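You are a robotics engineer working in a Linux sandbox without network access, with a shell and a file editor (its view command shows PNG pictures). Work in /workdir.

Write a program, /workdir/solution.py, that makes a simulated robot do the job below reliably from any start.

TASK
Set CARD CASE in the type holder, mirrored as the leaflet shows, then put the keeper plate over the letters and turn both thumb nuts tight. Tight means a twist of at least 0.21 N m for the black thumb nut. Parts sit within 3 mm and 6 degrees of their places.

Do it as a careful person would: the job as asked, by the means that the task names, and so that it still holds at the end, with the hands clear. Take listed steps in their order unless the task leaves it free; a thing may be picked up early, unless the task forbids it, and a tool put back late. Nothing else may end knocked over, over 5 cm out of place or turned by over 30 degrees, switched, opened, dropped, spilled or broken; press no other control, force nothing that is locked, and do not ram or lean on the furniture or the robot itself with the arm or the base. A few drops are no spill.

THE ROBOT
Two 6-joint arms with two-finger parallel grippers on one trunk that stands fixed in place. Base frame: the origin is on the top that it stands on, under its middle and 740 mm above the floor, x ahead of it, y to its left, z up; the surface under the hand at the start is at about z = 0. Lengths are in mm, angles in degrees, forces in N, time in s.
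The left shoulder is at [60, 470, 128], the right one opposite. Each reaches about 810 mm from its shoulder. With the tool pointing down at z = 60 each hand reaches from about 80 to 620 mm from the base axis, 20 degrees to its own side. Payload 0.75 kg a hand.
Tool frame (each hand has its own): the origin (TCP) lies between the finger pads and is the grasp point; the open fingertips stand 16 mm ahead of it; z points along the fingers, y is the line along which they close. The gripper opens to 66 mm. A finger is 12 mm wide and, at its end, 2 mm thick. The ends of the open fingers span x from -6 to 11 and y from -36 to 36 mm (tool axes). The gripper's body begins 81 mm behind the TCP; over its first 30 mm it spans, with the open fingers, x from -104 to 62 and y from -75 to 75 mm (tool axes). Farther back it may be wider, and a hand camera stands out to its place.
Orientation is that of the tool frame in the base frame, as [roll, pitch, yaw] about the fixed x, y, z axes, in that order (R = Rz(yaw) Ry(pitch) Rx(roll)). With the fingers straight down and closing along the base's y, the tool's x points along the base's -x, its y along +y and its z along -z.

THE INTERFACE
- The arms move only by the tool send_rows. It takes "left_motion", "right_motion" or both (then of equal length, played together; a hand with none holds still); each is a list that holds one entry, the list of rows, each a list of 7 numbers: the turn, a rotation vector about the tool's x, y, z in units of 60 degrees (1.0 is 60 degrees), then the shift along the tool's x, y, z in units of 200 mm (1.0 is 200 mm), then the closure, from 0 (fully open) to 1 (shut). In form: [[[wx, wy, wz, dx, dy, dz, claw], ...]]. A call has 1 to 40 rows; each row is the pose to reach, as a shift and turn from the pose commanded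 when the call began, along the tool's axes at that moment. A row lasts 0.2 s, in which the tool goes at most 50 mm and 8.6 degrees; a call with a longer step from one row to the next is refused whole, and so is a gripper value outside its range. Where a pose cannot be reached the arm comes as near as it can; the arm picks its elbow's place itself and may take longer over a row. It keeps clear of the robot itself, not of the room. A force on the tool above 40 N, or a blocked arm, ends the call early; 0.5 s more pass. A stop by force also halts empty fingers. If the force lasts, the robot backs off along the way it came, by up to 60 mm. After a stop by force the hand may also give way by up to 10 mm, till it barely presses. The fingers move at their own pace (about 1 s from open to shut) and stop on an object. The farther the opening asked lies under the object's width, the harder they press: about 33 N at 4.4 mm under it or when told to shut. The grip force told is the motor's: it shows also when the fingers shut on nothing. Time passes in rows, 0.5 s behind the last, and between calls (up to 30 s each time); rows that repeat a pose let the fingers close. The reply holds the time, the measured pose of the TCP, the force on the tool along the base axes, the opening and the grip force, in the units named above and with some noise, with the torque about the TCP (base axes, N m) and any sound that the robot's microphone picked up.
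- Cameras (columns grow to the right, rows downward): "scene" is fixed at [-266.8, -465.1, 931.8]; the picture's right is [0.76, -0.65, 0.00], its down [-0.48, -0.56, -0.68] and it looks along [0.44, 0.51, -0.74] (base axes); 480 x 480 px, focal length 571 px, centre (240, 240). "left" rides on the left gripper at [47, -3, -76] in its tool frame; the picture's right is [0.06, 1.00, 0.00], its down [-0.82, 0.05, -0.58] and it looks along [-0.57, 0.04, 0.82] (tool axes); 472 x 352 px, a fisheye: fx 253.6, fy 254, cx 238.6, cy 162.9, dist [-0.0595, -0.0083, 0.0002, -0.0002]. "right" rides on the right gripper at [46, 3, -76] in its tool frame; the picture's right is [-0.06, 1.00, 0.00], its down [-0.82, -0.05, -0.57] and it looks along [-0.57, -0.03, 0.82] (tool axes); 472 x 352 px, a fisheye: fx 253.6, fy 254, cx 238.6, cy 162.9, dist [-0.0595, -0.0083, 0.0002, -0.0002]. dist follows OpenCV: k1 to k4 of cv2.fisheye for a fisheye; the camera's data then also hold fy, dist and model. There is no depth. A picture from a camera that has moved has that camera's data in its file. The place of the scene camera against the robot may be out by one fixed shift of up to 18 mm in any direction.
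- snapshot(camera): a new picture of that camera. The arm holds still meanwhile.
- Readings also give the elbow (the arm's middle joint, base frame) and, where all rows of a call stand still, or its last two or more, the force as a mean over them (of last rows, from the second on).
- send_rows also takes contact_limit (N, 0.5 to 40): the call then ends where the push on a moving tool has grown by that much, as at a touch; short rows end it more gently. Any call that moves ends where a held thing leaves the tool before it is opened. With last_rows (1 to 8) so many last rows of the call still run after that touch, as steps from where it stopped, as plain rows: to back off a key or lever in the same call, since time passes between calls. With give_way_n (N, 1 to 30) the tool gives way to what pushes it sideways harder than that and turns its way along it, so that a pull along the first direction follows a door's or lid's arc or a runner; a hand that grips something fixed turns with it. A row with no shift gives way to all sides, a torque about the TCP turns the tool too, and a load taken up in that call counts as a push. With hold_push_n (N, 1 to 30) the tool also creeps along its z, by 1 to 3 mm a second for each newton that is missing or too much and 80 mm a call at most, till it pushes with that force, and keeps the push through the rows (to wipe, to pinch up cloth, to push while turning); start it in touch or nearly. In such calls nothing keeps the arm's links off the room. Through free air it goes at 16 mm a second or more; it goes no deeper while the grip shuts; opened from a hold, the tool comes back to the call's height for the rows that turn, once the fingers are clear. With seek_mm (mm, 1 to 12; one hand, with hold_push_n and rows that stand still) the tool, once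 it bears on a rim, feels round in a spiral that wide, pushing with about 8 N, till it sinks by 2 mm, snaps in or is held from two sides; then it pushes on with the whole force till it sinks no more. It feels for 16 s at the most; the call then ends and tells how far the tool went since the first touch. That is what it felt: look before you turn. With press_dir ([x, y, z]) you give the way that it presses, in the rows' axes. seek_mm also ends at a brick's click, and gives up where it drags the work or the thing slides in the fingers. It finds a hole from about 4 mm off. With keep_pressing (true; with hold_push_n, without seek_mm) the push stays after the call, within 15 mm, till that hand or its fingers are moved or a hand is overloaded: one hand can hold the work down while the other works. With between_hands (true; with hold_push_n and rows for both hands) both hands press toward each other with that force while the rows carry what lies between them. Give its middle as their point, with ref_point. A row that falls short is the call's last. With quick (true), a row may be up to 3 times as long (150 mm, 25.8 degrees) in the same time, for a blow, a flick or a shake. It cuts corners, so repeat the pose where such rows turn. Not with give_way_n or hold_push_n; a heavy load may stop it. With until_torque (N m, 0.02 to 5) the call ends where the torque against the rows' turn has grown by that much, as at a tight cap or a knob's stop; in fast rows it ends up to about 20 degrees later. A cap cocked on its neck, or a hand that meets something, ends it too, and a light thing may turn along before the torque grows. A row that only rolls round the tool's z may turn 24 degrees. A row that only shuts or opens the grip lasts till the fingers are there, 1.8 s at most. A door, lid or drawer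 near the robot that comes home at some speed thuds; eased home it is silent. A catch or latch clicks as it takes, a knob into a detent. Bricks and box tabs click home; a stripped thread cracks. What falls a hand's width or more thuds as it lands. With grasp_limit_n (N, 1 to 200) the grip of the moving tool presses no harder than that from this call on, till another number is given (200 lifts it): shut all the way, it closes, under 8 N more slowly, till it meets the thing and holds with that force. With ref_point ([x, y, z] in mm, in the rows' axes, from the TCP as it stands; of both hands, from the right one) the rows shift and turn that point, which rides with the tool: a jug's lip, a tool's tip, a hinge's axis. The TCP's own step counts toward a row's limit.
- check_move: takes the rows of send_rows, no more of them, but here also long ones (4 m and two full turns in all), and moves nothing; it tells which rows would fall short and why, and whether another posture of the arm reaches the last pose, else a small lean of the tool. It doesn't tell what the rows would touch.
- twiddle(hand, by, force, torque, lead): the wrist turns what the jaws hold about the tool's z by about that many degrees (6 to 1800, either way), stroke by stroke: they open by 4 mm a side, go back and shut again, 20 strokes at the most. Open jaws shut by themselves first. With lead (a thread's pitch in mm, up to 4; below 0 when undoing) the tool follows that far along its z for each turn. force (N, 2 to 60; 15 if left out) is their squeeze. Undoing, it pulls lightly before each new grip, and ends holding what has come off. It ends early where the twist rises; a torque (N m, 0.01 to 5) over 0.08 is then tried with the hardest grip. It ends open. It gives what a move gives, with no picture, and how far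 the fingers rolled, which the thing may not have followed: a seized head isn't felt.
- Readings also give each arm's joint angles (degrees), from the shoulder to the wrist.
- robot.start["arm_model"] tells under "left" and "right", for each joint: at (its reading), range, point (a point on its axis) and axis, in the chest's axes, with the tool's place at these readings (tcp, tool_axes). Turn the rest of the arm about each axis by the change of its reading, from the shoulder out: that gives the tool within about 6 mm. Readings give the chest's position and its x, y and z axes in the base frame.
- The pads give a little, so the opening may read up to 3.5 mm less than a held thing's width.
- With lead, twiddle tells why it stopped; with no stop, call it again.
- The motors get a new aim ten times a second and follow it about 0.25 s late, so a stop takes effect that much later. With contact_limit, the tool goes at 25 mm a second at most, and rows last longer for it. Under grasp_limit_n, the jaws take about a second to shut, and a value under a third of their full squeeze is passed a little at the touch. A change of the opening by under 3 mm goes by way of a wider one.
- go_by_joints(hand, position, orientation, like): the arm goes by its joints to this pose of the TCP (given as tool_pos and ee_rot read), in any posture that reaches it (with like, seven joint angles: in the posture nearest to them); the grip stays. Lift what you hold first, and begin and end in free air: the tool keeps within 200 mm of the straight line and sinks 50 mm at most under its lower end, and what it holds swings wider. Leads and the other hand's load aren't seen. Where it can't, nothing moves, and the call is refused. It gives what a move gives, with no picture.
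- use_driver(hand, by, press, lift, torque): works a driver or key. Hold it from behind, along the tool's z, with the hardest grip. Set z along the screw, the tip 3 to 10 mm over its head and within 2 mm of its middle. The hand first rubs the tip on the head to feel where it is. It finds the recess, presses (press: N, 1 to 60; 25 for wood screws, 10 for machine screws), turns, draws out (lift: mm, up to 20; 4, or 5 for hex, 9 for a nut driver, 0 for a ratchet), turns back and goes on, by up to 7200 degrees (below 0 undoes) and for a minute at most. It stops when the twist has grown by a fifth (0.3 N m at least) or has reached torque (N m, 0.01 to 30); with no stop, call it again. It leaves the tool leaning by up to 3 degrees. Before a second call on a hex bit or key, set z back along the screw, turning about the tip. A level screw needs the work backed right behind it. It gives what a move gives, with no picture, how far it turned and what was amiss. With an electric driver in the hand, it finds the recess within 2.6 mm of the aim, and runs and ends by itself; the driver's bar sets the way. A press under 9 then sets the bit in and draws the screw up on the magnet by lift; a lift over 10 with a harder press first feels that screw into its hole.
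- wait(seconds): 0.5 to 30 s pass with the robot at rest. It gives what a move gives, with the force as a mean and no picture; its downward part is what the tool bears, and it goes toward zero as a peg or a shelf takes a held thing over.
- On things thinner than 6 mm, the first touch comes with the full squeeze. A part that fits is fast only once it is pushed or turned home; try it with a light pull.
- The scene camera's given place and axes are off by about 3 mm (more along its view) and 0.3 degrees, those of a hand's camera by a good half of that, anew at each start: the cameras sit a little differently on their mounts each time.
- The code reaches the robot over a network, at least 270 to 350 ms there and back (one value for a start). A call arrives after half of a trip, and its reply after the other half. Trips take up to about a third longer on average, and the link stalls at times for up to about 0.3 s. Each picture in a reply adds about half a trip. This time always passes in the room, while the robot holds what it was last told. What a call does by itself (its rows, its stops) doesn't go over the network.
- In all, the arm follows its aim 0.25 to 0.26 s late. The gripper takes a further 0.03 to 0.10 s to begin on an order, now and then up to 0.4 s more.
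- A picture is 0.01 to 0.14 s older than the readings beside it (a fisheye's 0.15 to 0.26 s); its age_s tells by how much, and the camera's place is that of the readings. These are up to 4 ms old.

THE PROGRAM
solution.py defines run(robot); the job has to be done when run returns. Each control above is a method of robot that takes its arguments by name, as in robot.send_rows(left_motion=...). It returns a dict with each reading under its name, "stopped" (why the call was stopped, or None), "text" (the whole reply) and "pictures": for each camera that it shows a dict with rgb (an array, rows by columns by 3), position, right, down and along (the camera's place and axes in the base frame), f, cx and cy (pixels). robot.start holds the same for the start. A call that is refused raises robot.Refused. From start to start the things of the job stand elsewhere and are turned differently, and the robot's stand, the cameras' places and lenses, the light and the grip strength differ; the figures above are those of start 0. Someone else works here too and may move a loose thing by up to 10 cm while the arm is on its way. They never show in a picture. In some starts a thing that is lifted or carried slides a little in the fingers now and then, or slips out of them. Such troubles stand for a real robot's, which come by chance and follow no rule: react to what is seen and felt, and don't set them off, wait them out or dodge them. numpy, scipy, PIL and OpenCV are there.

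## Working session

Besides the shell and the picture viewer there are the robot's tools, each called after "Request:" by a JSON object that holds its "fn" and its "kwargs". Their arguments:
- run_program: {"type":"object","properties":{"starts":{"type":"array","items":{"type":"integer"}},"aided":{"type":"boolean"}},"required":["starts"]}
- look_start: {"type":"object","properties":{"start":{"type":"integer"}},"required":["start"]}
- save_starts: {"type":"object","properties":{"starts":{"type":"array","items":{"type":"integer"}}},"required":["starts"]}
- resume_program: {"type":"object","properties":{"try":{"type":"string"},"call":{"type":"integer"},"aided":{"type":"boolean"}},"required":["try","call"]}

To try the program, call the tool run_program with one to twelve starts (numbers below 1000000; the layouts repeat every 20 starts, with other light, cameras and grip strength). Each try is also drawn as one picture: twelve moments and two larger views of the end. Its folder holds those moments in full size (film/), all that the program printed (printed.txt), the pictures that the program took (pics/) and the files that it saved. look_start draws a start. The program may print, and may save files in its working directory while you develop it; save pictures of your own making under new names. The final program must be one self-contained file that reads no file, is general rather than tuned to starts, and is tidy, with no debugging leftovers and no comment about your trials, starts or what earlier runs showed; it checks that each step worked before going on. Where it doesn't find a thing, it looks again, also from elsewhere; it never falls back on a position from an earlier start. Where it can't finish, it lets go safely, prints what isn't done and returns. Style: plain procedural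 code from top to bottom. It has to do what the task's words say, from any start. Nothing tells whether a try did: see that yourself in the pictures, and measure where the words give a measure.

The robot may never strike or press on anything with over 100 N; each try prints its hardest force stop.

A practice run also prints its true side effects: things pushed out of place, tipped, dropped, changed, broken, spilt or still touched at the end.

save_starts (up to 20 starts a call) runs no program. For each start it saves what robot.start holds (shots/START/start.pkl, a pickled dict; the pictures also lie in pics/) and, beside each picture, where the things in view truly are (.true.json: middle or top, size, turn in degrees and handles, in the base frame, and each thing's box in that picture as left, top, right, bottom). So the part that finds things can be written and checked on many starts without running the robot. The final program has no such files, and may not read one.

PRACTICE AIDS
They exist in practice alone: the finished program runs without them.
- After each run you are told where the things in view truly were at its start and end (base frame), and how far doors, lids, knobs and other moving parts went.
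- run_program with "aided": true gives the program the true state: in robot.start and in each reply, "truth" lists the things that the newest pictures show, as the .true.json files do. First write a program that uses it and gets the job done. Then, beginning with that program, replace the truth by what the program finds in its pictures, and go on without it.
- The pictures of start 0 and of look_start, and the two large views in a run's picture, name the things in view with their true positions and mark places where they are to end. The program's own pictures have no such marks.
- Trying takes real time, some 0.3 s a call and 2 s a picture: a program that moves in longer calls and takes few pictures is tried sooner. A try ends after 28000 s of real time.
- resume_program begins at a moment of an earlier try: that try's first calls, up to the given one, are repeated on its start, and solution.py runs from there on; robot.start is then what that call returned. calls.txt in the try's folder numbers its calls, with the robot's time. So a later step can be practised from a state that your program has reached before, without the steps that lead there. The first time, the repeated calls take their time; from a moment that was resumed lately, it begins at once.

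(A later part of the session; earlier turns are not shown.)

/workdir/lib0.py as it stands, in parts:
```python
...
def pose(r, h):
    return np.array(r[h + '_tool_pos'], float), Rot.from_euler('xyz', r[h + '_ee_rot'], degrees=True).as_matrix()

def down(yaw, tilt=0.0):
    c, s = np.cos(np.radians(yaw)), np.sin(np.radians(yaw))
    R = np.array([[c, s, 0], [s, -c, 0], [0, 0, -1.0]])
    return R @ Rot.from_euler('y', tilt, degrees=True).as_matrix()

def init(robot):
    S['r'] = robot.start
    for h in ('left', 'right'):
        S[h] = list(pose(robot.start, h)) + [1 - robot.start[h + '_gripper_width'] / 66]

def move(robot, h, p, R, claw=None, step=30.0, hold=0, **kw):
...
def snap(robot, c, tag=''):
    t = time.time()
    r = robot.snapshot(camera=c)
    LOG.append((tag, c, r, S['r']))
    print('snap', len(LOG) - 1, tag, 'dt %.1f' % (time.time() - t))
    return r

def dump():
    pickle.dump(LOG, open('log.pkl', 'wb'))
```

View /workdir/runs/003_start0/film.png

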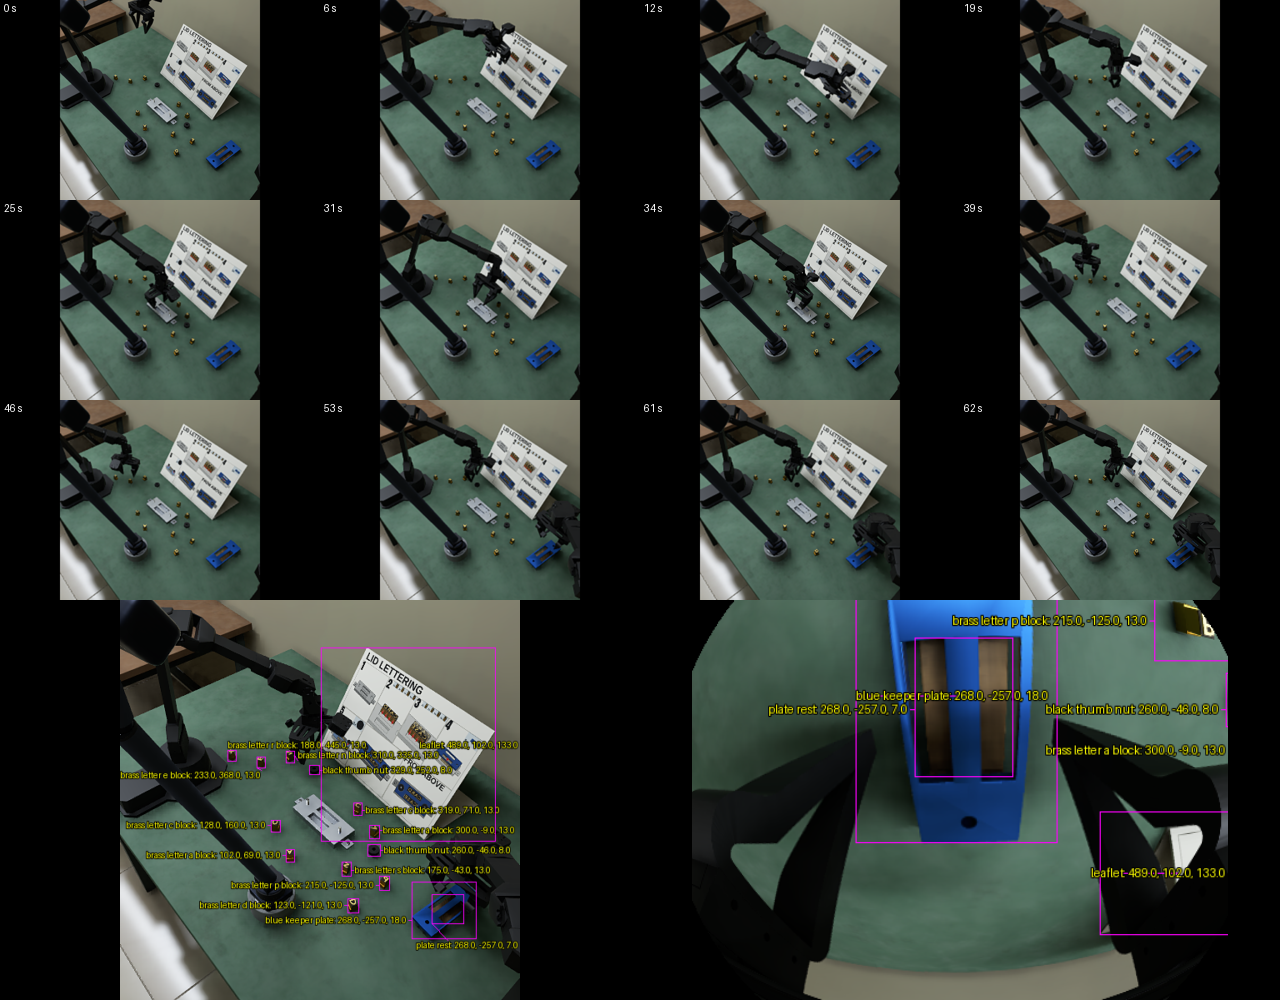

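```bash
cd /workdir; cat > mont.py <<'E'
import sys,glob,cv2,numpy as np
def mont(ims,cols,out,sc=1,rot=False,labels=None):
    o=[]
    H=max(i.shape[0] for i in ims);W=max(i.shape[1] for i in ims)
    for k,im in enumerate(ims):
        if im.ndim==2: im=cv2.cvtColor(im,cv2.COLOR_GRAY2BGR)
        if rot: im=im[::-1,::-1]
        c=np.zeros((H,W,3),np.uint8);c[:im.shape[0],:im.shape[1]]=im
        c=cv2.resize(c,None,fx=sc,fy=sc,interpolation=cv2.INTER_CUBIC if sc>=1 else cv2.INTER_AREA)
        if labels: cv2.putText(c,str(labels[k]),(3,13),0,0.45,(0,255,255),1)
        o.append(c)
    while len(o)%cols:o.append(o[0]*0)
    cv2.imwrite(out,np.vstack([np.hstack(o[i:i+cols]) for i in range(0,len(o),cols)]))
if __name__=='__main__':
    d,out,cols,sc,rot=sys.argv[1:6]
    fs=[f for n in sys.argv[6:] for f in sorted(glob.glob(f'{d}/pics/{int(n):03d}_*.png'))]
    mont([cv2.imread(f) for f in fs],int(cols),out,float(sc),int(rot),[f.split('/')[-1] for f in fs])
E
ls runs/003_start0/pics/*.png | xargs -n1 basename | tr '\n' ' '; python3 mont.py runs/003_start0 v/a.png 2 2 1 4 7 9 14; python3 mont.py runs/003_start0 v/b.png 2 2 1 22 24 27 29 31 33
```

```text
000_left.png 000_right.png 000_scene.png 002_left.png 004_left.png 007_left.png 009_left.png 011_left.png 014_left.png 016_left.png 018_left.png 022_left.png 024_left.png 027_left.png 029_left.png 032_left.png 034_left.png 035_scene.png 038_left.png 041_left.png 044_left.png 046_left.png 049_right.png 051_right.png 054_right.png 
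```

View /workdir/v/a.png

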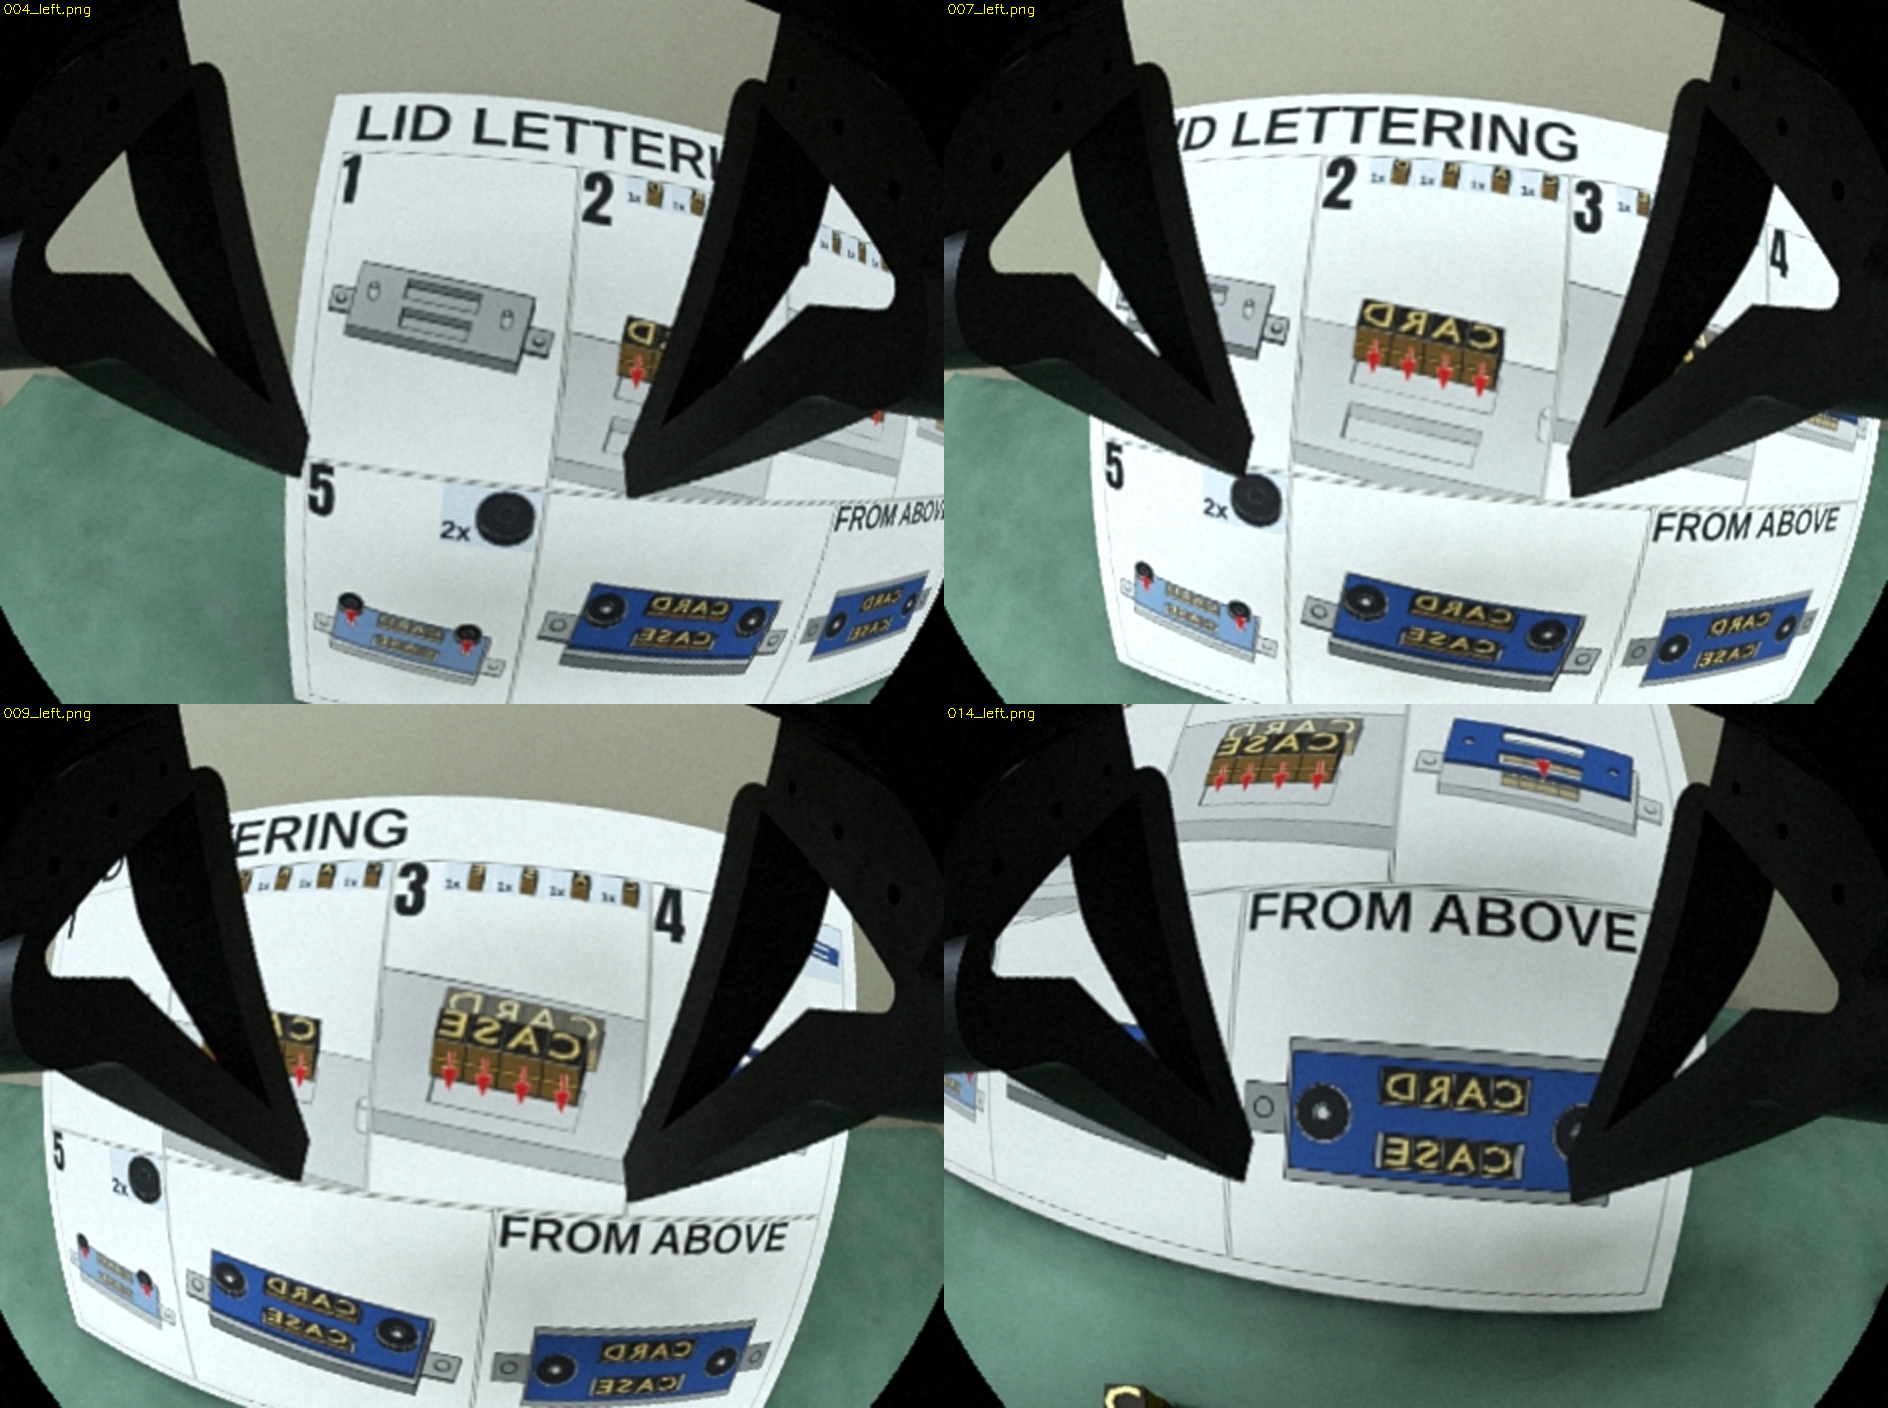

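View /workdir/v/b.png

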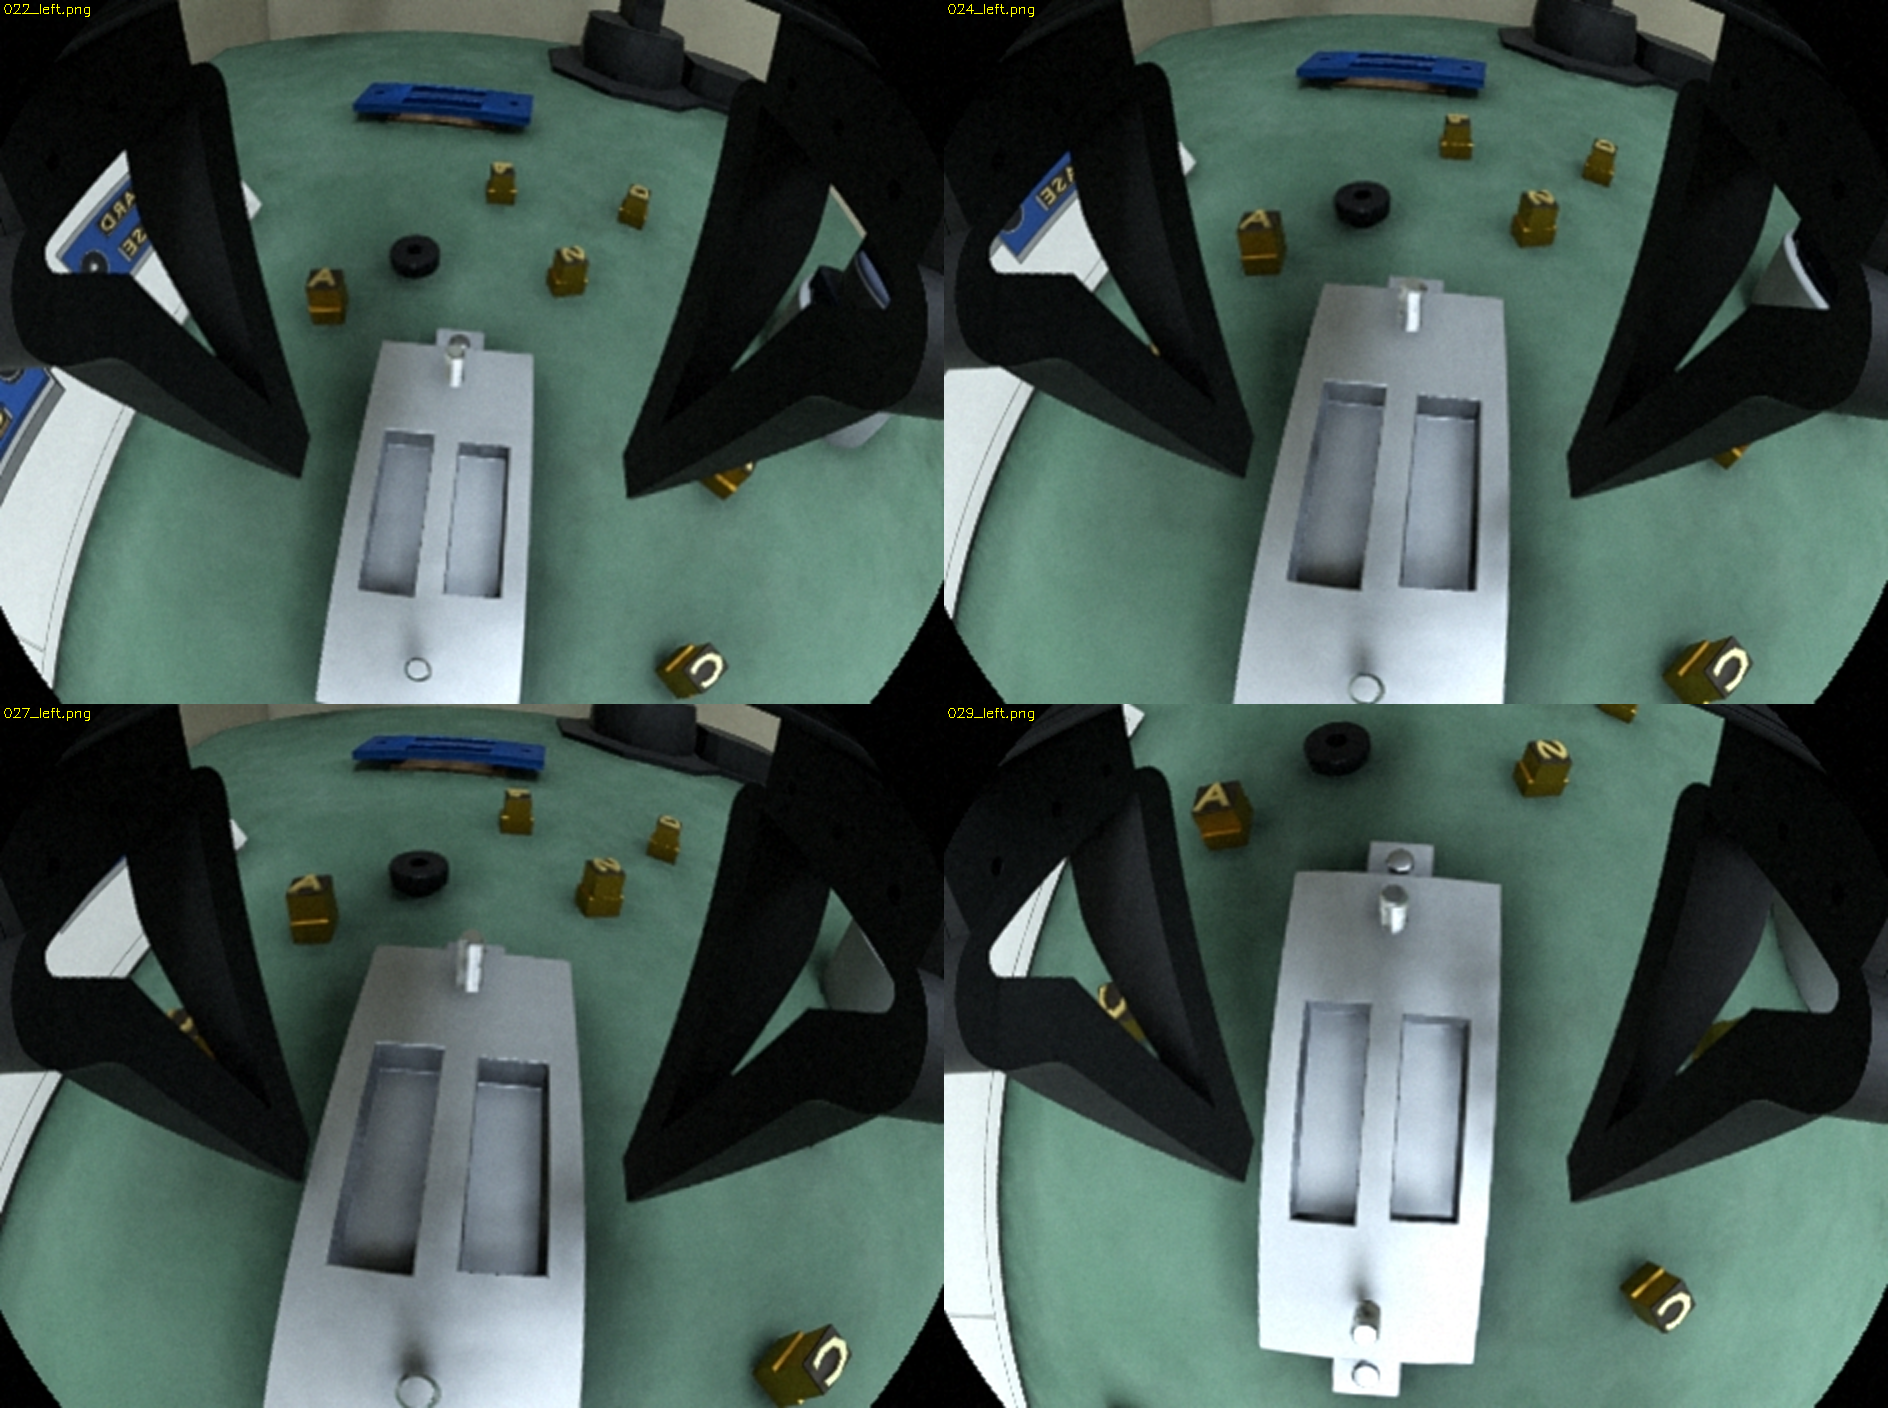

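```bash
cd /workdir; python3 mont.py runs/003_start0 v/a.png 2 2 1 32 34 49 51; python3 - <<'E'
import cv2
from mont import mont
mont([cv2.imread(f'runs/003_start0/pics/{n:03d}_left.png')[30:150,140:300] for n in (38,41,44,46)],2,'v/b.png',5,True)
E
```

```text
(no output)
```

View /workdir/v/a.png

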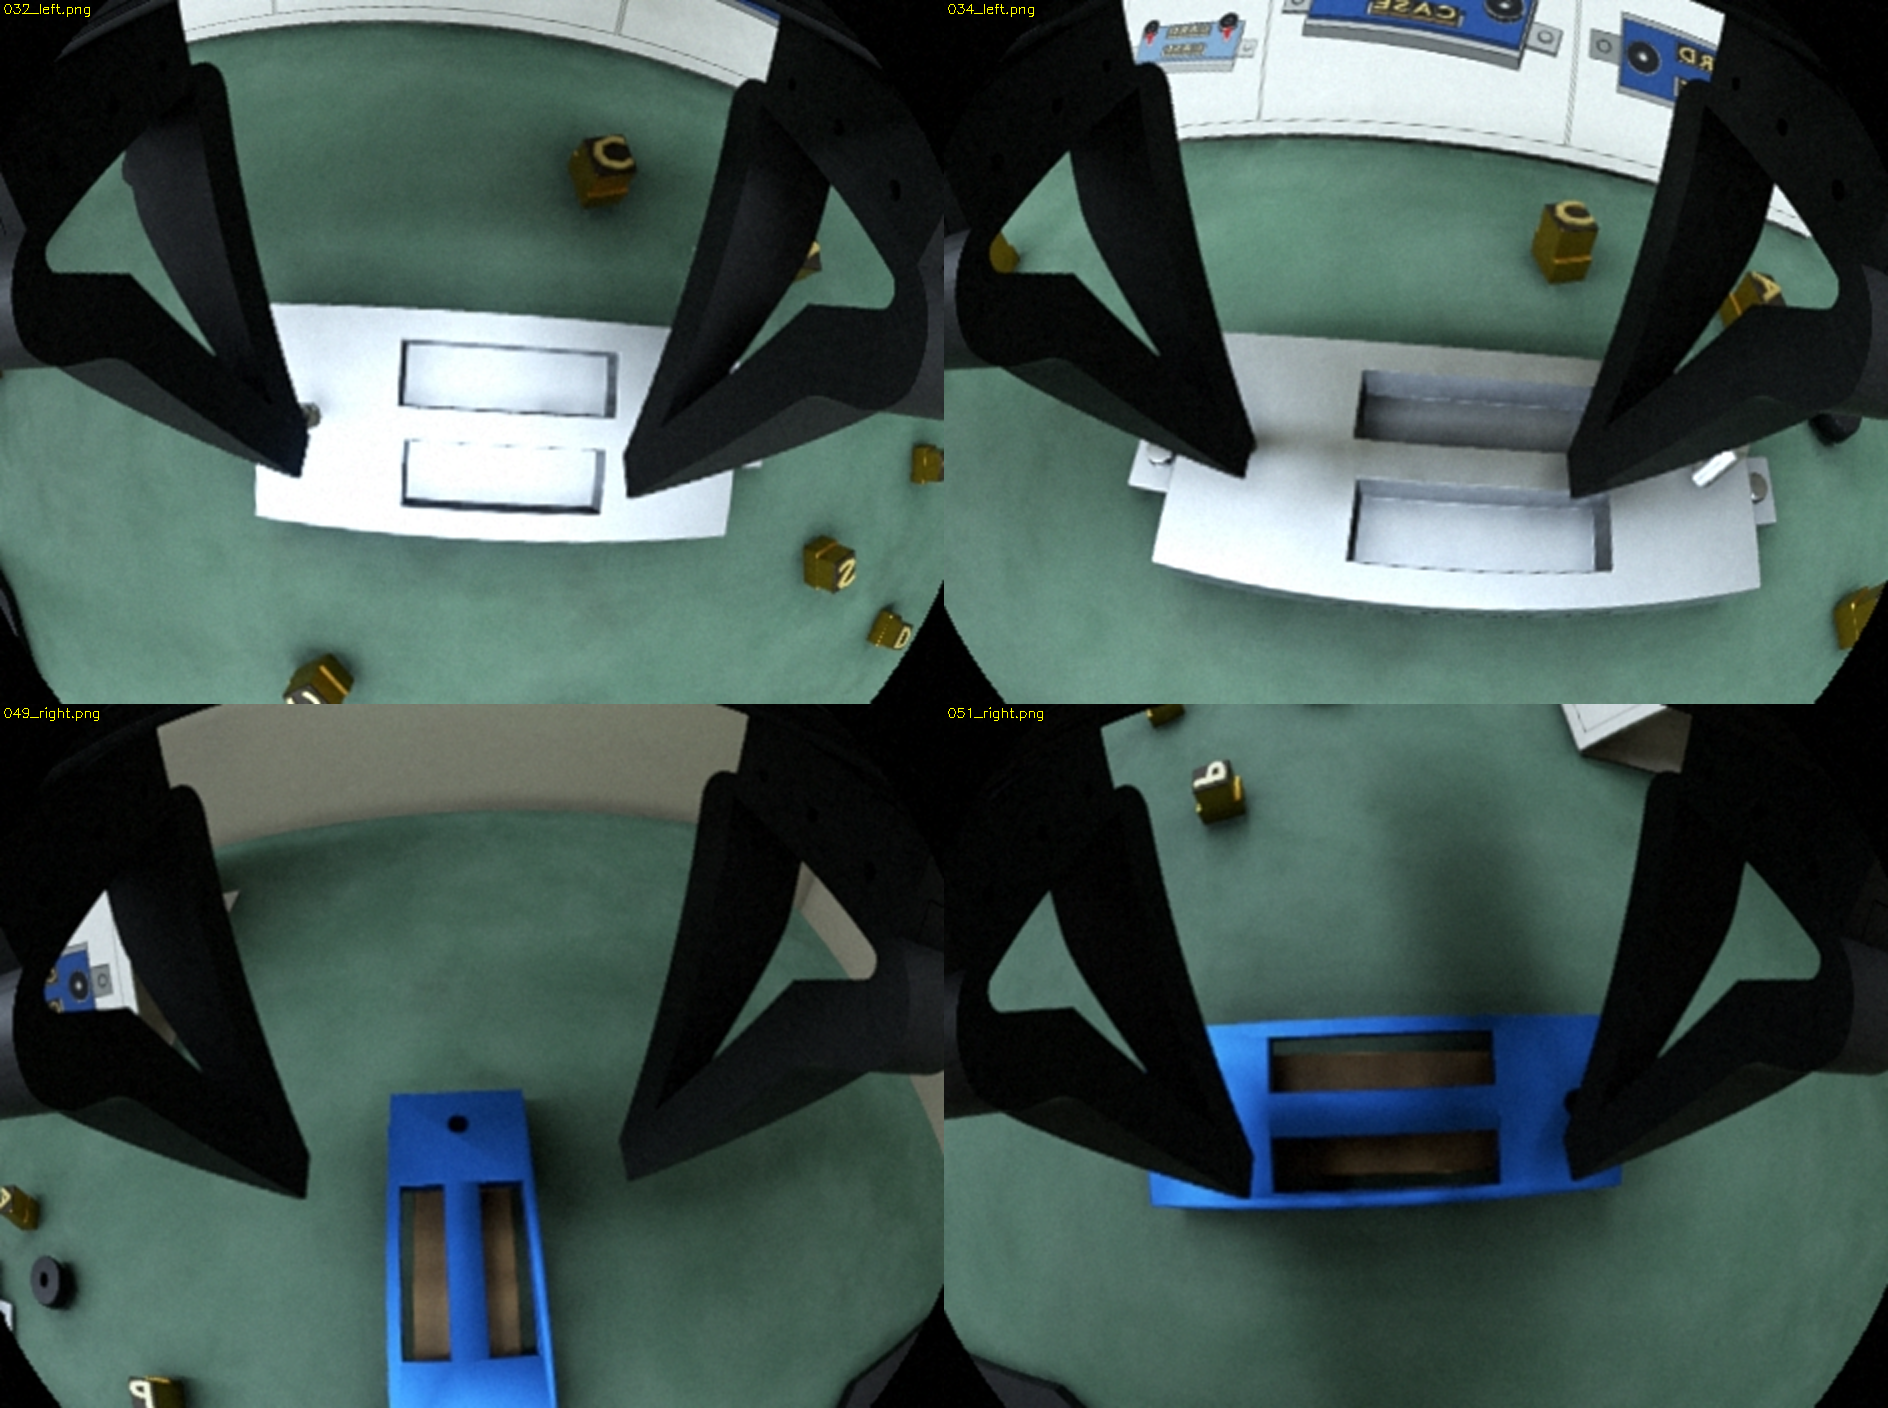

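View /workdir/v/b.png

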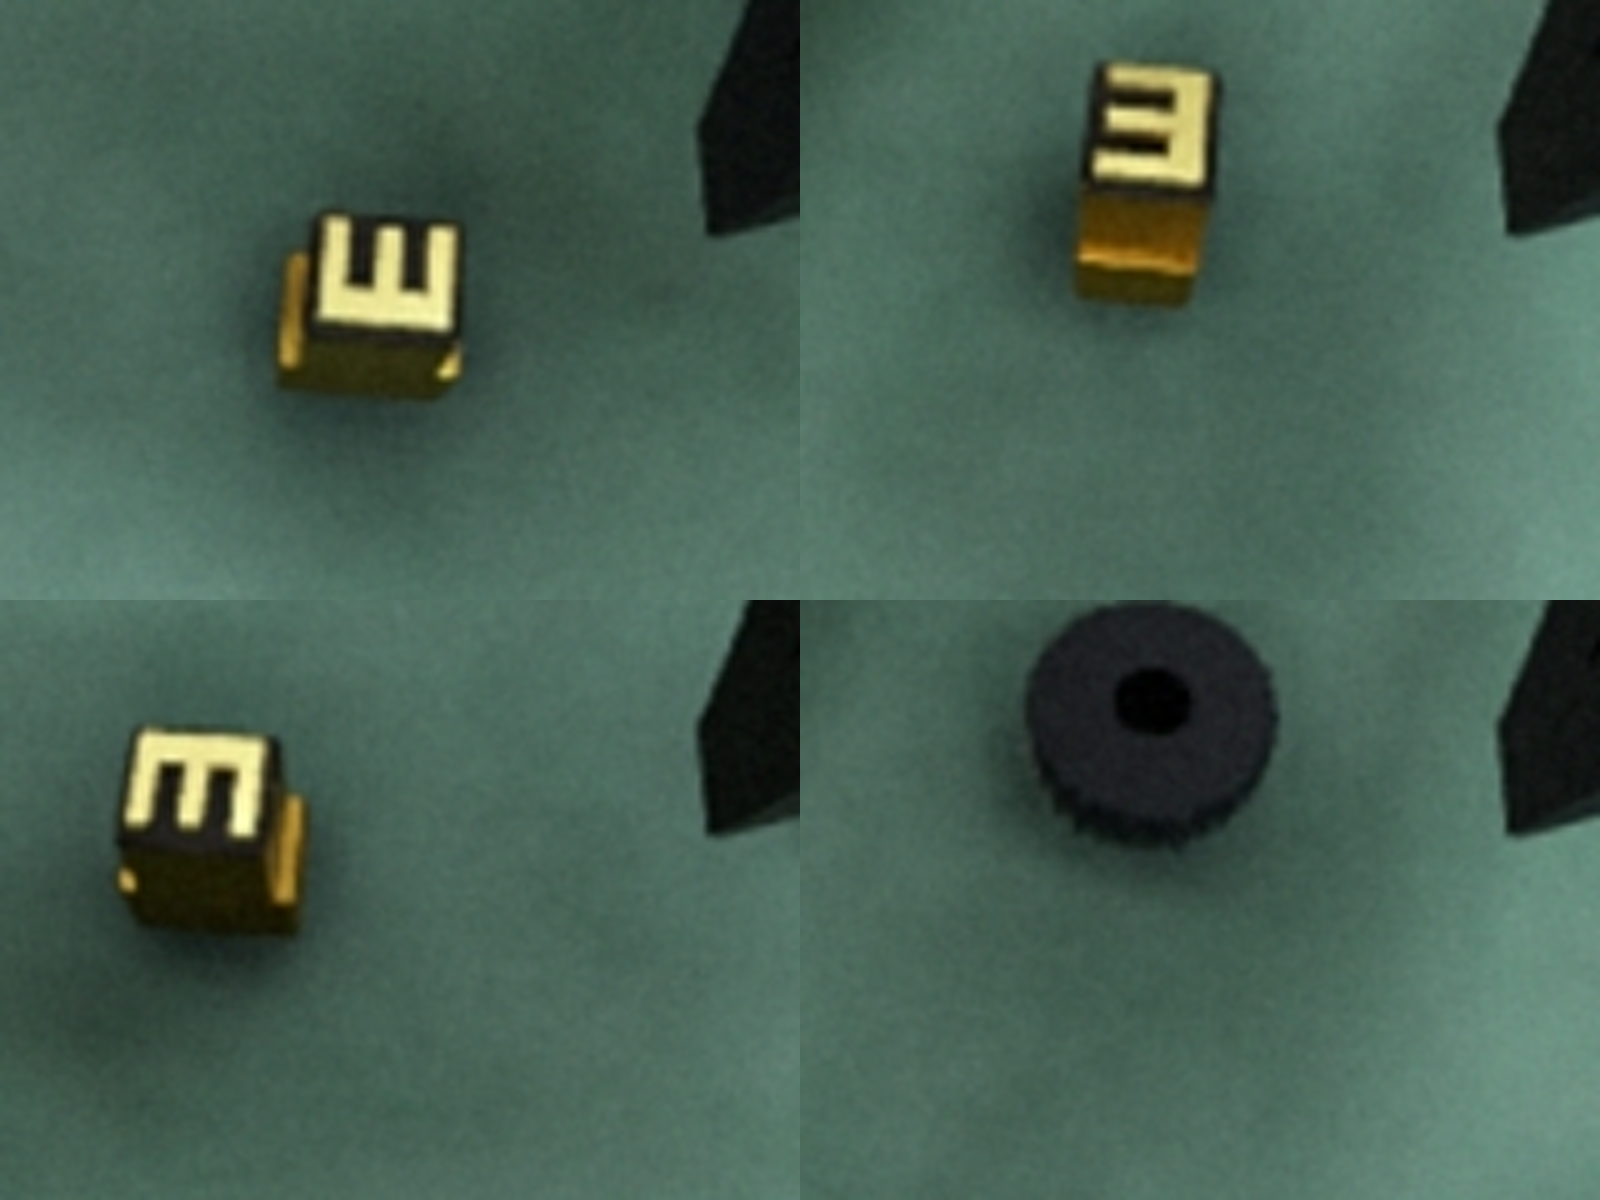

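```bash
cd /workdir; cat > vis0.py <<'E'
import json,cv2,numpy as np
from scipy.spatial.transform import Rotation as Rot
from scipy.optimize import least_squares
def load(d,n,c):
    j=json.load(open(f'{d}/pics/{n:03d}_{c}.json'));j['rgb']=cv2.imread(f'{d}/pics/{n:03d}_{c}.png')[...,::-1].copy();return j
def T(R,p):
    M=np.eye(4);M[:3,:3]=R;M[:3,3]=p;return M
def camT(p): 
    R=np.array([p['right'],p['down'],p['along']]).T
    return T(Rot.from_matrix(R).as_matrix(),p['position'])
def ex(v): return T(Rot.from_rotvec(v[3:6]).as_matrix(),v[:3])
def ap(M,P): return np.asarray(P,float)@M[:3,:3].T+M[:3,3]
inv=np.linalg.inv
def proj(p,X):
    if 'dist' not in p: return X[...,:2]/X[...,2:]*p['f']+[p['cx'],p['cy']]
    r=np.hypot(X[...,0],X[...,1])+1e-9;t=np.arctan2(r,X[...,2]);k=p['dist'];t2=t*t
    d=t*(1+t2*(k[0]+t2*(k[1]+t2*(k[2]+t2*k[3]))))/r
    return np.stack([X[...,0]*d*p['f']+p['cx'],X[...,1]*d*p['fy']+p['cy']],-1)
E
cat > ba0.py <<'E'
from vis0 import *
d='runs/003_start0'
def px(X,Y,ox,oy): return (471-((X-ox+.5)/2-.5),351-((Y-oy+.5)/2-.5))
obs={22:((0,0),dict(opm=(383,341),omm=(533,354),f1=(388,431),f2=(435,434),f3=(359,589),f4=(415,596),n1=(459,443),n2=(511,447),n3=(444,594),n4=(502,598),A=(325,276),S=(572,254),P=(502,169),D=(638,191),C=(707,668),sm=(455,351),sp=(417,669),smb=(455,383))),
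24:((944,0),dict(opm=(1323,284),omm=(1503,297),f1=(1325,382),f2=(1386,387),f3=(1288,580),f4=(1361,588),n1=(1417,396),n2=(1481,401),n3=(1399,586),n4=(1476,590),A=(1260,220),S=(1538,200),P=(1457,120),D=(1604,146),C=(1731,664),sm=(1412,288),sp=(1366,688),smb=(1412,326))),
27:((0,704),dict(opm=(378,946),omm=(570,962),f1=(376,1042),f2=(445,1047),f3=(328,1264),f4=(414,1274),n1=(478,1058),n2=(549,1064),n3=(458,1271),n4=(548,1276),A=(311,885),S=(604,866),P=(517,795),D=(669,823),C=(827,1357),sp=(418,1391))),
29:((944,704),dict(opm=(1295,871),omm=(1501,884),opp=(1260,1347),omp=(1475,1363),f1=(1306,1002),f2=(1371,1004),f3=(1290,1219),f4=(1356,1225),n1=(1404,1014),n2=(1471,1018),n3=(1391,1219),n4=(1459,1222),A=(1214,798),S=(1551,748),C=(1675,1310),sm=(1394,896),sp=(1364,1333),smb=(1393,922),spb=(1367,1313),tpm=(1370,842),tmm=(1433,846),tpp=(1333,1391),tmp=(1398,1396))),
32:((0,0),dict(omp=(256,515),omm=(724,535),f3=(402,340),f4=(399,405),f1=(618,352),f2=(615,418),n3=(404,440),n4=(401,505),n1=(605,450),n2=(601,514),C2=(612,153),S=(845,572),D=(902,638))),
34:((944,0),dict(omp=(1153,561),omm=(1759,587),f3=(1361,370),f4=(1355,437),n3=(1353,480),n4=(1347,561),n2=(1612,571),C2=(1573,213)))}
W=dict(A=(300,-9),S=(175,-43),P=(215,-125),D=(123,-121),C=(128,160),C2=(319,71))
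pics={n:load(d,n,'left') for n in obs}
names='hx hy yaw W L H sx sw l1 l2 sy sh tw tl th'.split()
g0=np.array([225,85,-0.07,34,78,14,15,10,34,32,58,34,10,95,4.])
def pts(g):
    hx,hy,yaw,Wd,L,H,sx,sw,l1,l2,sy,sh,tw,tl,th=g
    P=dict(opm=(Wd,-L,H),omm=(-Wd,-L,H),opp=(Wd,L,H),omp=(-Wd,L,H),f1=(sx+sw,-l1,H),f2=(sx-sw,-l1,H),f3=(sx+sw,l1,H),f4=(sx-sw,l1,H),n1=(-sx+sw,-l2,H),n2=(-sx-sw,-l2,H),n3=(-sx+sw,l2,H),n4=(-sx-sw,l2,H),sm=(0,-sy,sh),sp=(0,sy,sh),smb=(0,-sy,H),spb=(0,sy,H),tpm=(tw,-tl,th),tmm=(-tw,-tl,th),tpp=(tw,tl,th),tmp=(-tw,tl,th))
    M=ex(np.array([hx,hy,0,0,0,yaw]))
    P={k:ap(M,v) for k,v in P.items()}
    P.update({k:np.array([*v,26.3]) for k,v in W.items()});return P
def res(x):
    P=pts(x[:15]);r=[]
    for i,(n,(o,ob)) in enumerate(obs.items()):
        C=inv(camT(pics[n])@ex(x[15+6*i:21+6*i]))
        for k,v in ob.items(): r+=list((proj(pics[n],ap(C,P[k]))-px(*v,*o))*(0.5 if k in W else 1))
    return np.array(r)
s=least_squares(res,np.r_[g0,np.zeros(36)],x_scale='jac')
sd=np.sqrt(np.diag(inv(s.jac.T@s.jac)))*s.fun.std()
print(s.fun.std());print({n:(round(v,2),round(e,2)) for n,v,e in zip(names,s.x.tolist(),sd.tolist())})
for i,n in enumerate(obs):
    C0=camT(pics[n]);C=C0@ex(s.x[15+6*i:21+6*i]);tcp=np.array([0,-5.5,89.2])
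    print(n,(C-C0)[:3,3].round(1),Rot.from_matrix(C[:3,:3]@C0[:3,:3].T).as_rotvec(degrees=True).round(2),(ap(C,tcp)-ap(C0,tcp)).round(1))
E
python3 ba0.py
```

```text
0.42437678072014723
{'hx': (229.11, 0.29), 'hy': (100.41, 0.31), 'yaw': (0.0, 0.0), 'W': (34.11, 0.23), 'L': (78.05, 0.51), 'H': (19.13, 0.86), 'sx': (15.02, 0.1), 'sw': (9.99, 0.07), 'l1': (32.82, 0.22), 'l2': (30.58, 0.2), 'sy': (60.09, 0.39), 'sh': (37.89, 0.82), 'tw': (11.17, 0.33), 'tl': (95.92, 2.55), 'th': (11.41, 4.08)}
22 [-6.1  2.   0.5] [-1.88  1.94  0.72] [-8.1 -0.4  2. ]
24 [-4.6  2.4  1.1] [-1.77  2.07  1.11] [-6.4  0.1  2.5]
27 [-3.6  2.5  0.8] [-1.75  2.42  1.33] [-5.7  0.3  2.1]
29 [-3.7  4.4 -1. ] [-1.76  2.9   0.78] [-8.2  1.7 -0.9]
32 [1.3 1.9 6.3] [-3.03  2.35  1.46] [-2.4 -2.8  6.2]
34 [-0.4  1.6  4.6] [-1.49  2.87  1.32] [-4.4  0.7  2.3]
```

```bash
cd /workdir; cat > kin0.py <<'E'
import numpy as np
from scipy.spatial.transform import Rotation as Rot
SH={'left':np.array([60,470,128.]),'right':np.array([60,-470,128.])}
UP,OFF,FORE,HAND=305.85,np.arctan2(59.55,300),300.,199.7
def Rz(a): c,s=np.cos(a),np.sin(a);return np.array([[c,-s,0],[s,c,0],[0,0,1]])
def Ry(a): c,s=np.cos(a),np.sin(a);return np.array([[c,0,s],[0,1,0],[-s,0,c]])
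def fk(h,q):
    R=Rz(q[0]);p=SH[h]+R@Ry(q[1]+OFF)[:,2]*UP
    R=R@Ry(q[1]+q[2]);p=p+R[:,2]*FORE
    R=R@Rz(q[3])@Ry(q[4])@Rz(q[5]);return p+R[:,2]*HAND,R
def ik(h,p,R):
    w=np.array(p)-R[:,2]*HAND-SH[h];q1=np.arctan2(w[1],w[0]);d=np.linalg.norm(w)
    e=np.arccos(np.clip((d*d-UP*UP-FORE*FORE)/(2*UP*FORE),-1,1))
    a=np.arctan2(np.hypot(w[0],w[1]),w[2])-np.arctan2(FORE*np.sin(e),UP+FORE*np.cos(e))
    M=(Rz(q1)@Ry(a+e)).T@R
    return np.array([q1,a-OFF,e+OFF,np.arctan2(M[1,2],M[0,2]),np.arccos(M[2,2]),np.arctan2(M[2,1],-M[2,0])])
E
cat lib0.py kin0.py > solution.py; cat >> solution.py <<'E'
def run(robot):
    init(robot)
    h='left'
    REC=[]
    def mv(tag,p,R,**k):
        r=move(robot,h,p,R,**k);r.pop('truth',None);REC.append((tag,np.array(p),R,r))
    P=np.array([229,100,90.]);R=down(90)
    mv('a',P+[0,0,50],R);mv('a',P,R)
    for i in range(3): mv('hold',P,R,hold=4)
    q0=ik(h,P,R)
    amp=np.radians([1.2,0.8,1.5,2,2,3])
    for rep,sg in enumerate(([1,1,-1,1,1,1],)):
        seq=list(np.arange(1,9)/8)+list(np.arange(7,-9,-1)/8)+list(np.arange(-7,9)/8)
        for k,s in enumerate(seq):
            mv('sweep',*fk(h,q0+amp*sg*s))
            if k%2==1: snap(robot,h,'sweep')
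    for i in range(3): mv('hold',*fk(h,q0+amp*sg*s),hold=9)
    for s in (0,1,0,-1,0,-1,1,-1,3,0,-3,0):
        mv('step',*fk(h,q0+amp*sg*s))
        mv('hold',*fk(h,q0+amp*sg*s))
    pickle.dump(REC,open('rec.pkl','wb'))
    dump()
E
cat > an1.py <<'E'
import pickle,sys
from kin0 import *
from lib0 import pose
np.set_printoptions(suppress=True,linewidth=200,precision=2)
REC=pickle.load(open(sys.argv[1]+'/rec.pkl','rb'));h='left'
q0=ik(h,REC[1][1],REC[1][2])
for tag,p,R,r in REC:
    qc=ik(h,p,R);qm=ik(h,*pose(r,h))
    print(tag,np.degrees(qc-q0)[:1],np.degrees(qm-q0),np.degrees(qc-qm),r[h+'_wrist_force'])
E
```

```text
(no output)
```

Request:
{"fn": "run_program", "kwargs": {"starts": [0]}}

```text
start 0: the program ran to its end; ended at 99 s after 92 calls; force stops 0; side effects: none; picture: runs/004_start0/film.png
truly, at the start (base frame, mm): brass letter c block middle [128.0, 160.0, 13.0], turned -141.0 degrees; brass letter a block middle [102.0, 69.0, 13.0], turned 142.0 degrees; brass letter r block middle [188.0, 445.0, 13.0], turned 13.0 degrees; brass letter d block middle [123.0, -121.0, 13.0], turned 70.0 degrees; brass letter c block middle [319.0, 71.0, 13.0], turned 107.0 degrees; brass letter a block middle [300.0, -9.0, 13.0], turned -175.0 degrees; brass letter s block middle [175.0, -43.0, 13.0], turned -72.0 degrees; brass letter e block middle [233.0, 368.0, 13.0], turned -156.0 degrees; blue keeper plate middle [268.0, -257.0, 18.0], turned -4.0 degrees; black thumb nut middle [260.0, -46.0, 8.0], turned -177.0 degrees; black thumb nut middle [329.0, 252.0, 8.0], turned 96.0 degrees; brass letter n block middle [310.0, 335.0, 13.0], turned -94.0 degrees; plate rest middle [268.0, -257.0, 7.0], turned -95.0 degrees; leaflet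 middle [489.0, 102.0, 133.0], turned -94.0 degrees; brass letter p block middle [215.0, -125.0, 13.0], turned -85.0 degrees
truly, at the end (base frame, mm): brass letter c block middle [128.0, 160.0, 13.0], turned -141.0 degrees; brass letter a block middle [102.0, 69.0, 13.0], turned 142.0 degrees; brass letter r block middle [188.0, 445.0, 13.0], turned 13.0 degrees; brass letter d block middle [123.0, -121.0, 13.0], turned 70.0 degrees; brass letter c block middle [319.0, 71.0, 13.0], turned 107.0 degrees; brass letter a block middle [300.0, -9.0, 13.0], turned -175.0 degrees; brass letter s block middle [175.0, -43.0, 13.0], turned -72.0 degrees; brass letter e block middle [233.0, 368.0, 13.0], turned -156.0 degrees; blue keeper plate middle [268.0, -257.0, 18.0], turned -4.0 degrees; black thumb nut middle [260.0, -46.0, 8.0], turned -177.0 degrees; black thumb nut middle [329.0, 252.0, 8.0], turned 96.0 degrees; brass letter p block middle [215.0, -125.0, 13.0], turned -85.0 degrees; leaflet middle [489.0, 102.0, 133.0], turned -94.0 degrees; brass letter n block middle [310.0, 335.0, 13.0], turned -94.0 degrees; plate rest middle [268.0, -257.0, 7.0], turned -95.0 degrees
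 -0.3, 67.8, -24.2] w 66.0 None [] clock 81.4 dt 0.5
left cmd [229. 100.  90.] err [-1.3  2.1 -3.4] [ 1.1 -0.  -0.1] F [-2.9, 4.3, -1.7] q [65.7, 14.3, 0.0, 98.8, -0.5, 67.9, -24.2] w 66.0 None [] clock 82.4 dt 0.5
left cmd [215.1  94.7  88.6] err [ 4.6  0.9 -5. ] [ 1.4 -0.6 -0.3] F [3.7, -5.7, 0.0] q [66.5, 14.3, 0.0, 99.4, 0.8, 66.1, -21.5] w 66.0 None [] clock 83.5 dt 0.8
left cmd [215.1  94.7  88.6] err [ 3.9  0.4 -5.4] [ 1.2 -0.4 -0.1] F [3.0, -6.3, -0.5] q [66.6, 14.3, 0.0, 99.6, 1.0, 65.8, -21.4] w 66.0 None [] clock 84.5 dt 0.6
left cmd [242.9 105.8  91.7] err [-1.3  2.6 -1. ] [ 0.8 -0.1  0.2] F [-3.7, 5.7, -0.8] q [64.5, 14.6, 0.0, 97.5, -2.4, 69.9, -27.0] w 66.0 None [] clock 85.8 dt 0.8
left cmd [242.9 105.8  91.7] err [-1.1  2.6 -0.8] [ 0.8 -0.1  0.2] F [-2.2, 5.7, -1.0] q [64.5, 14.7, 0.0, 97.4, -2.5, 69.9, -27.1] w 66.0 None [] clock 86.8 dt 0.7
left cmd [215.1  94.7  88.6] err [ 5.7  0.6 -5.9] [ 1.3 -0.4 -0.1] F [3.3, -6.2, -0.5] q [66.3, 14.4, 0.0, 99.3, 1.0, 66.0, -21.6] w 66.0 None [] clock 88.1 dt 0.6
left cmd [215.1  94.7  88.6] err [ 5.5  0.5 -5.8] [ 1.3 -0.4 -0. ] F [3.6, -6.2, -1.1] q [66.3, 14.4, 0.0, 99.4, 1.1, 66.0, -21.6] w 66.0 None [] clock 89.2 dt 0.6
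left cmd [270.6 118.7  96. ] err [-1.   1.7 -0.9] [0.5 0.1 0.3] F [-3.8, 6.4, -1.7] q [62.0, 16.4, 0.0, 94.3, -6.1, 73.8, -33.1] w 66.0 None [] clock 90.6 dt 0.7
left cmd [270.6 118.7  96. ] err [-0.6  1.2 -0.3] [0.6 0.  0.3] F [-2.5, 5.3, -2.4] q [62.0, 16.4, 0.0, 94.1, -6.2, 73.9, -33.2] w 66.0 None [] clock 91.7 dt 0.7
left cmd [229. 100.  90.] err [ 5.7  0.1 -4.8] [ 1.5 -0.4 -0.3] F [3.0, -6.3, -0.4] q [65.2, 15.3, 0.0, 97.6, -1.1, 68.3, -24.7] w 66.0 None [] clock 92.9 dt 0.6
left cmd [229. 100.  90.] err [ 5.3  0.2 -4.8] [ 1.4 -0.4 -0.2] F [2.5, -5.6, -0.1] q [65.2, 15.3, 0.0, 97.7, -1.0, 68.2, -24.7] w 66.0 None [] clock 94.0 dt 0.4
left cmd [187.6  85.6  86.5] err [ 5.6  2.2 -5.9] [ 1.4 -0.5 -0.3] F [3.9, -6.2, -0.2] q [68.6, 12.6, 0.0, 102.7, 5.0, 62.0, -16.0] w 66.0 None [] clock 95.2 dt 1.0
left cmd [187.6  85.6  86.5] err [ 4.9  1.8 -6.3] [ 1.1 -0.2 -0.1] F [2.5, -5.6, 0.6] q [68.6, 12.5, 0.0, 102.9, 5.3, 61.7, -15.8] w 66.0 None [] clock 96.3 dt 0.5
left cmd [229. 100.  90.] err [ 0.   3.9 -2.7] [ 0.6 -0.1  0.3] F [-3.2, 5.7, 0.0] q [65.4, 13.8, 0.0, 99.4, -0.4, 67.4, -24.2] w 66.0 None [] clock 97.6 dt 0.6
left cmd [229. 100.  90.] err [ 0.5  3.9 -2.1] [ 0.8 -0.2  0.2] F [-2.5, 5.5, -0.9] q [65.4, 13.9, 0.0, 99.1, -0.6, 67.7, -24.3] w 66.0 None [] clock 98.8 dt 0.6
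```

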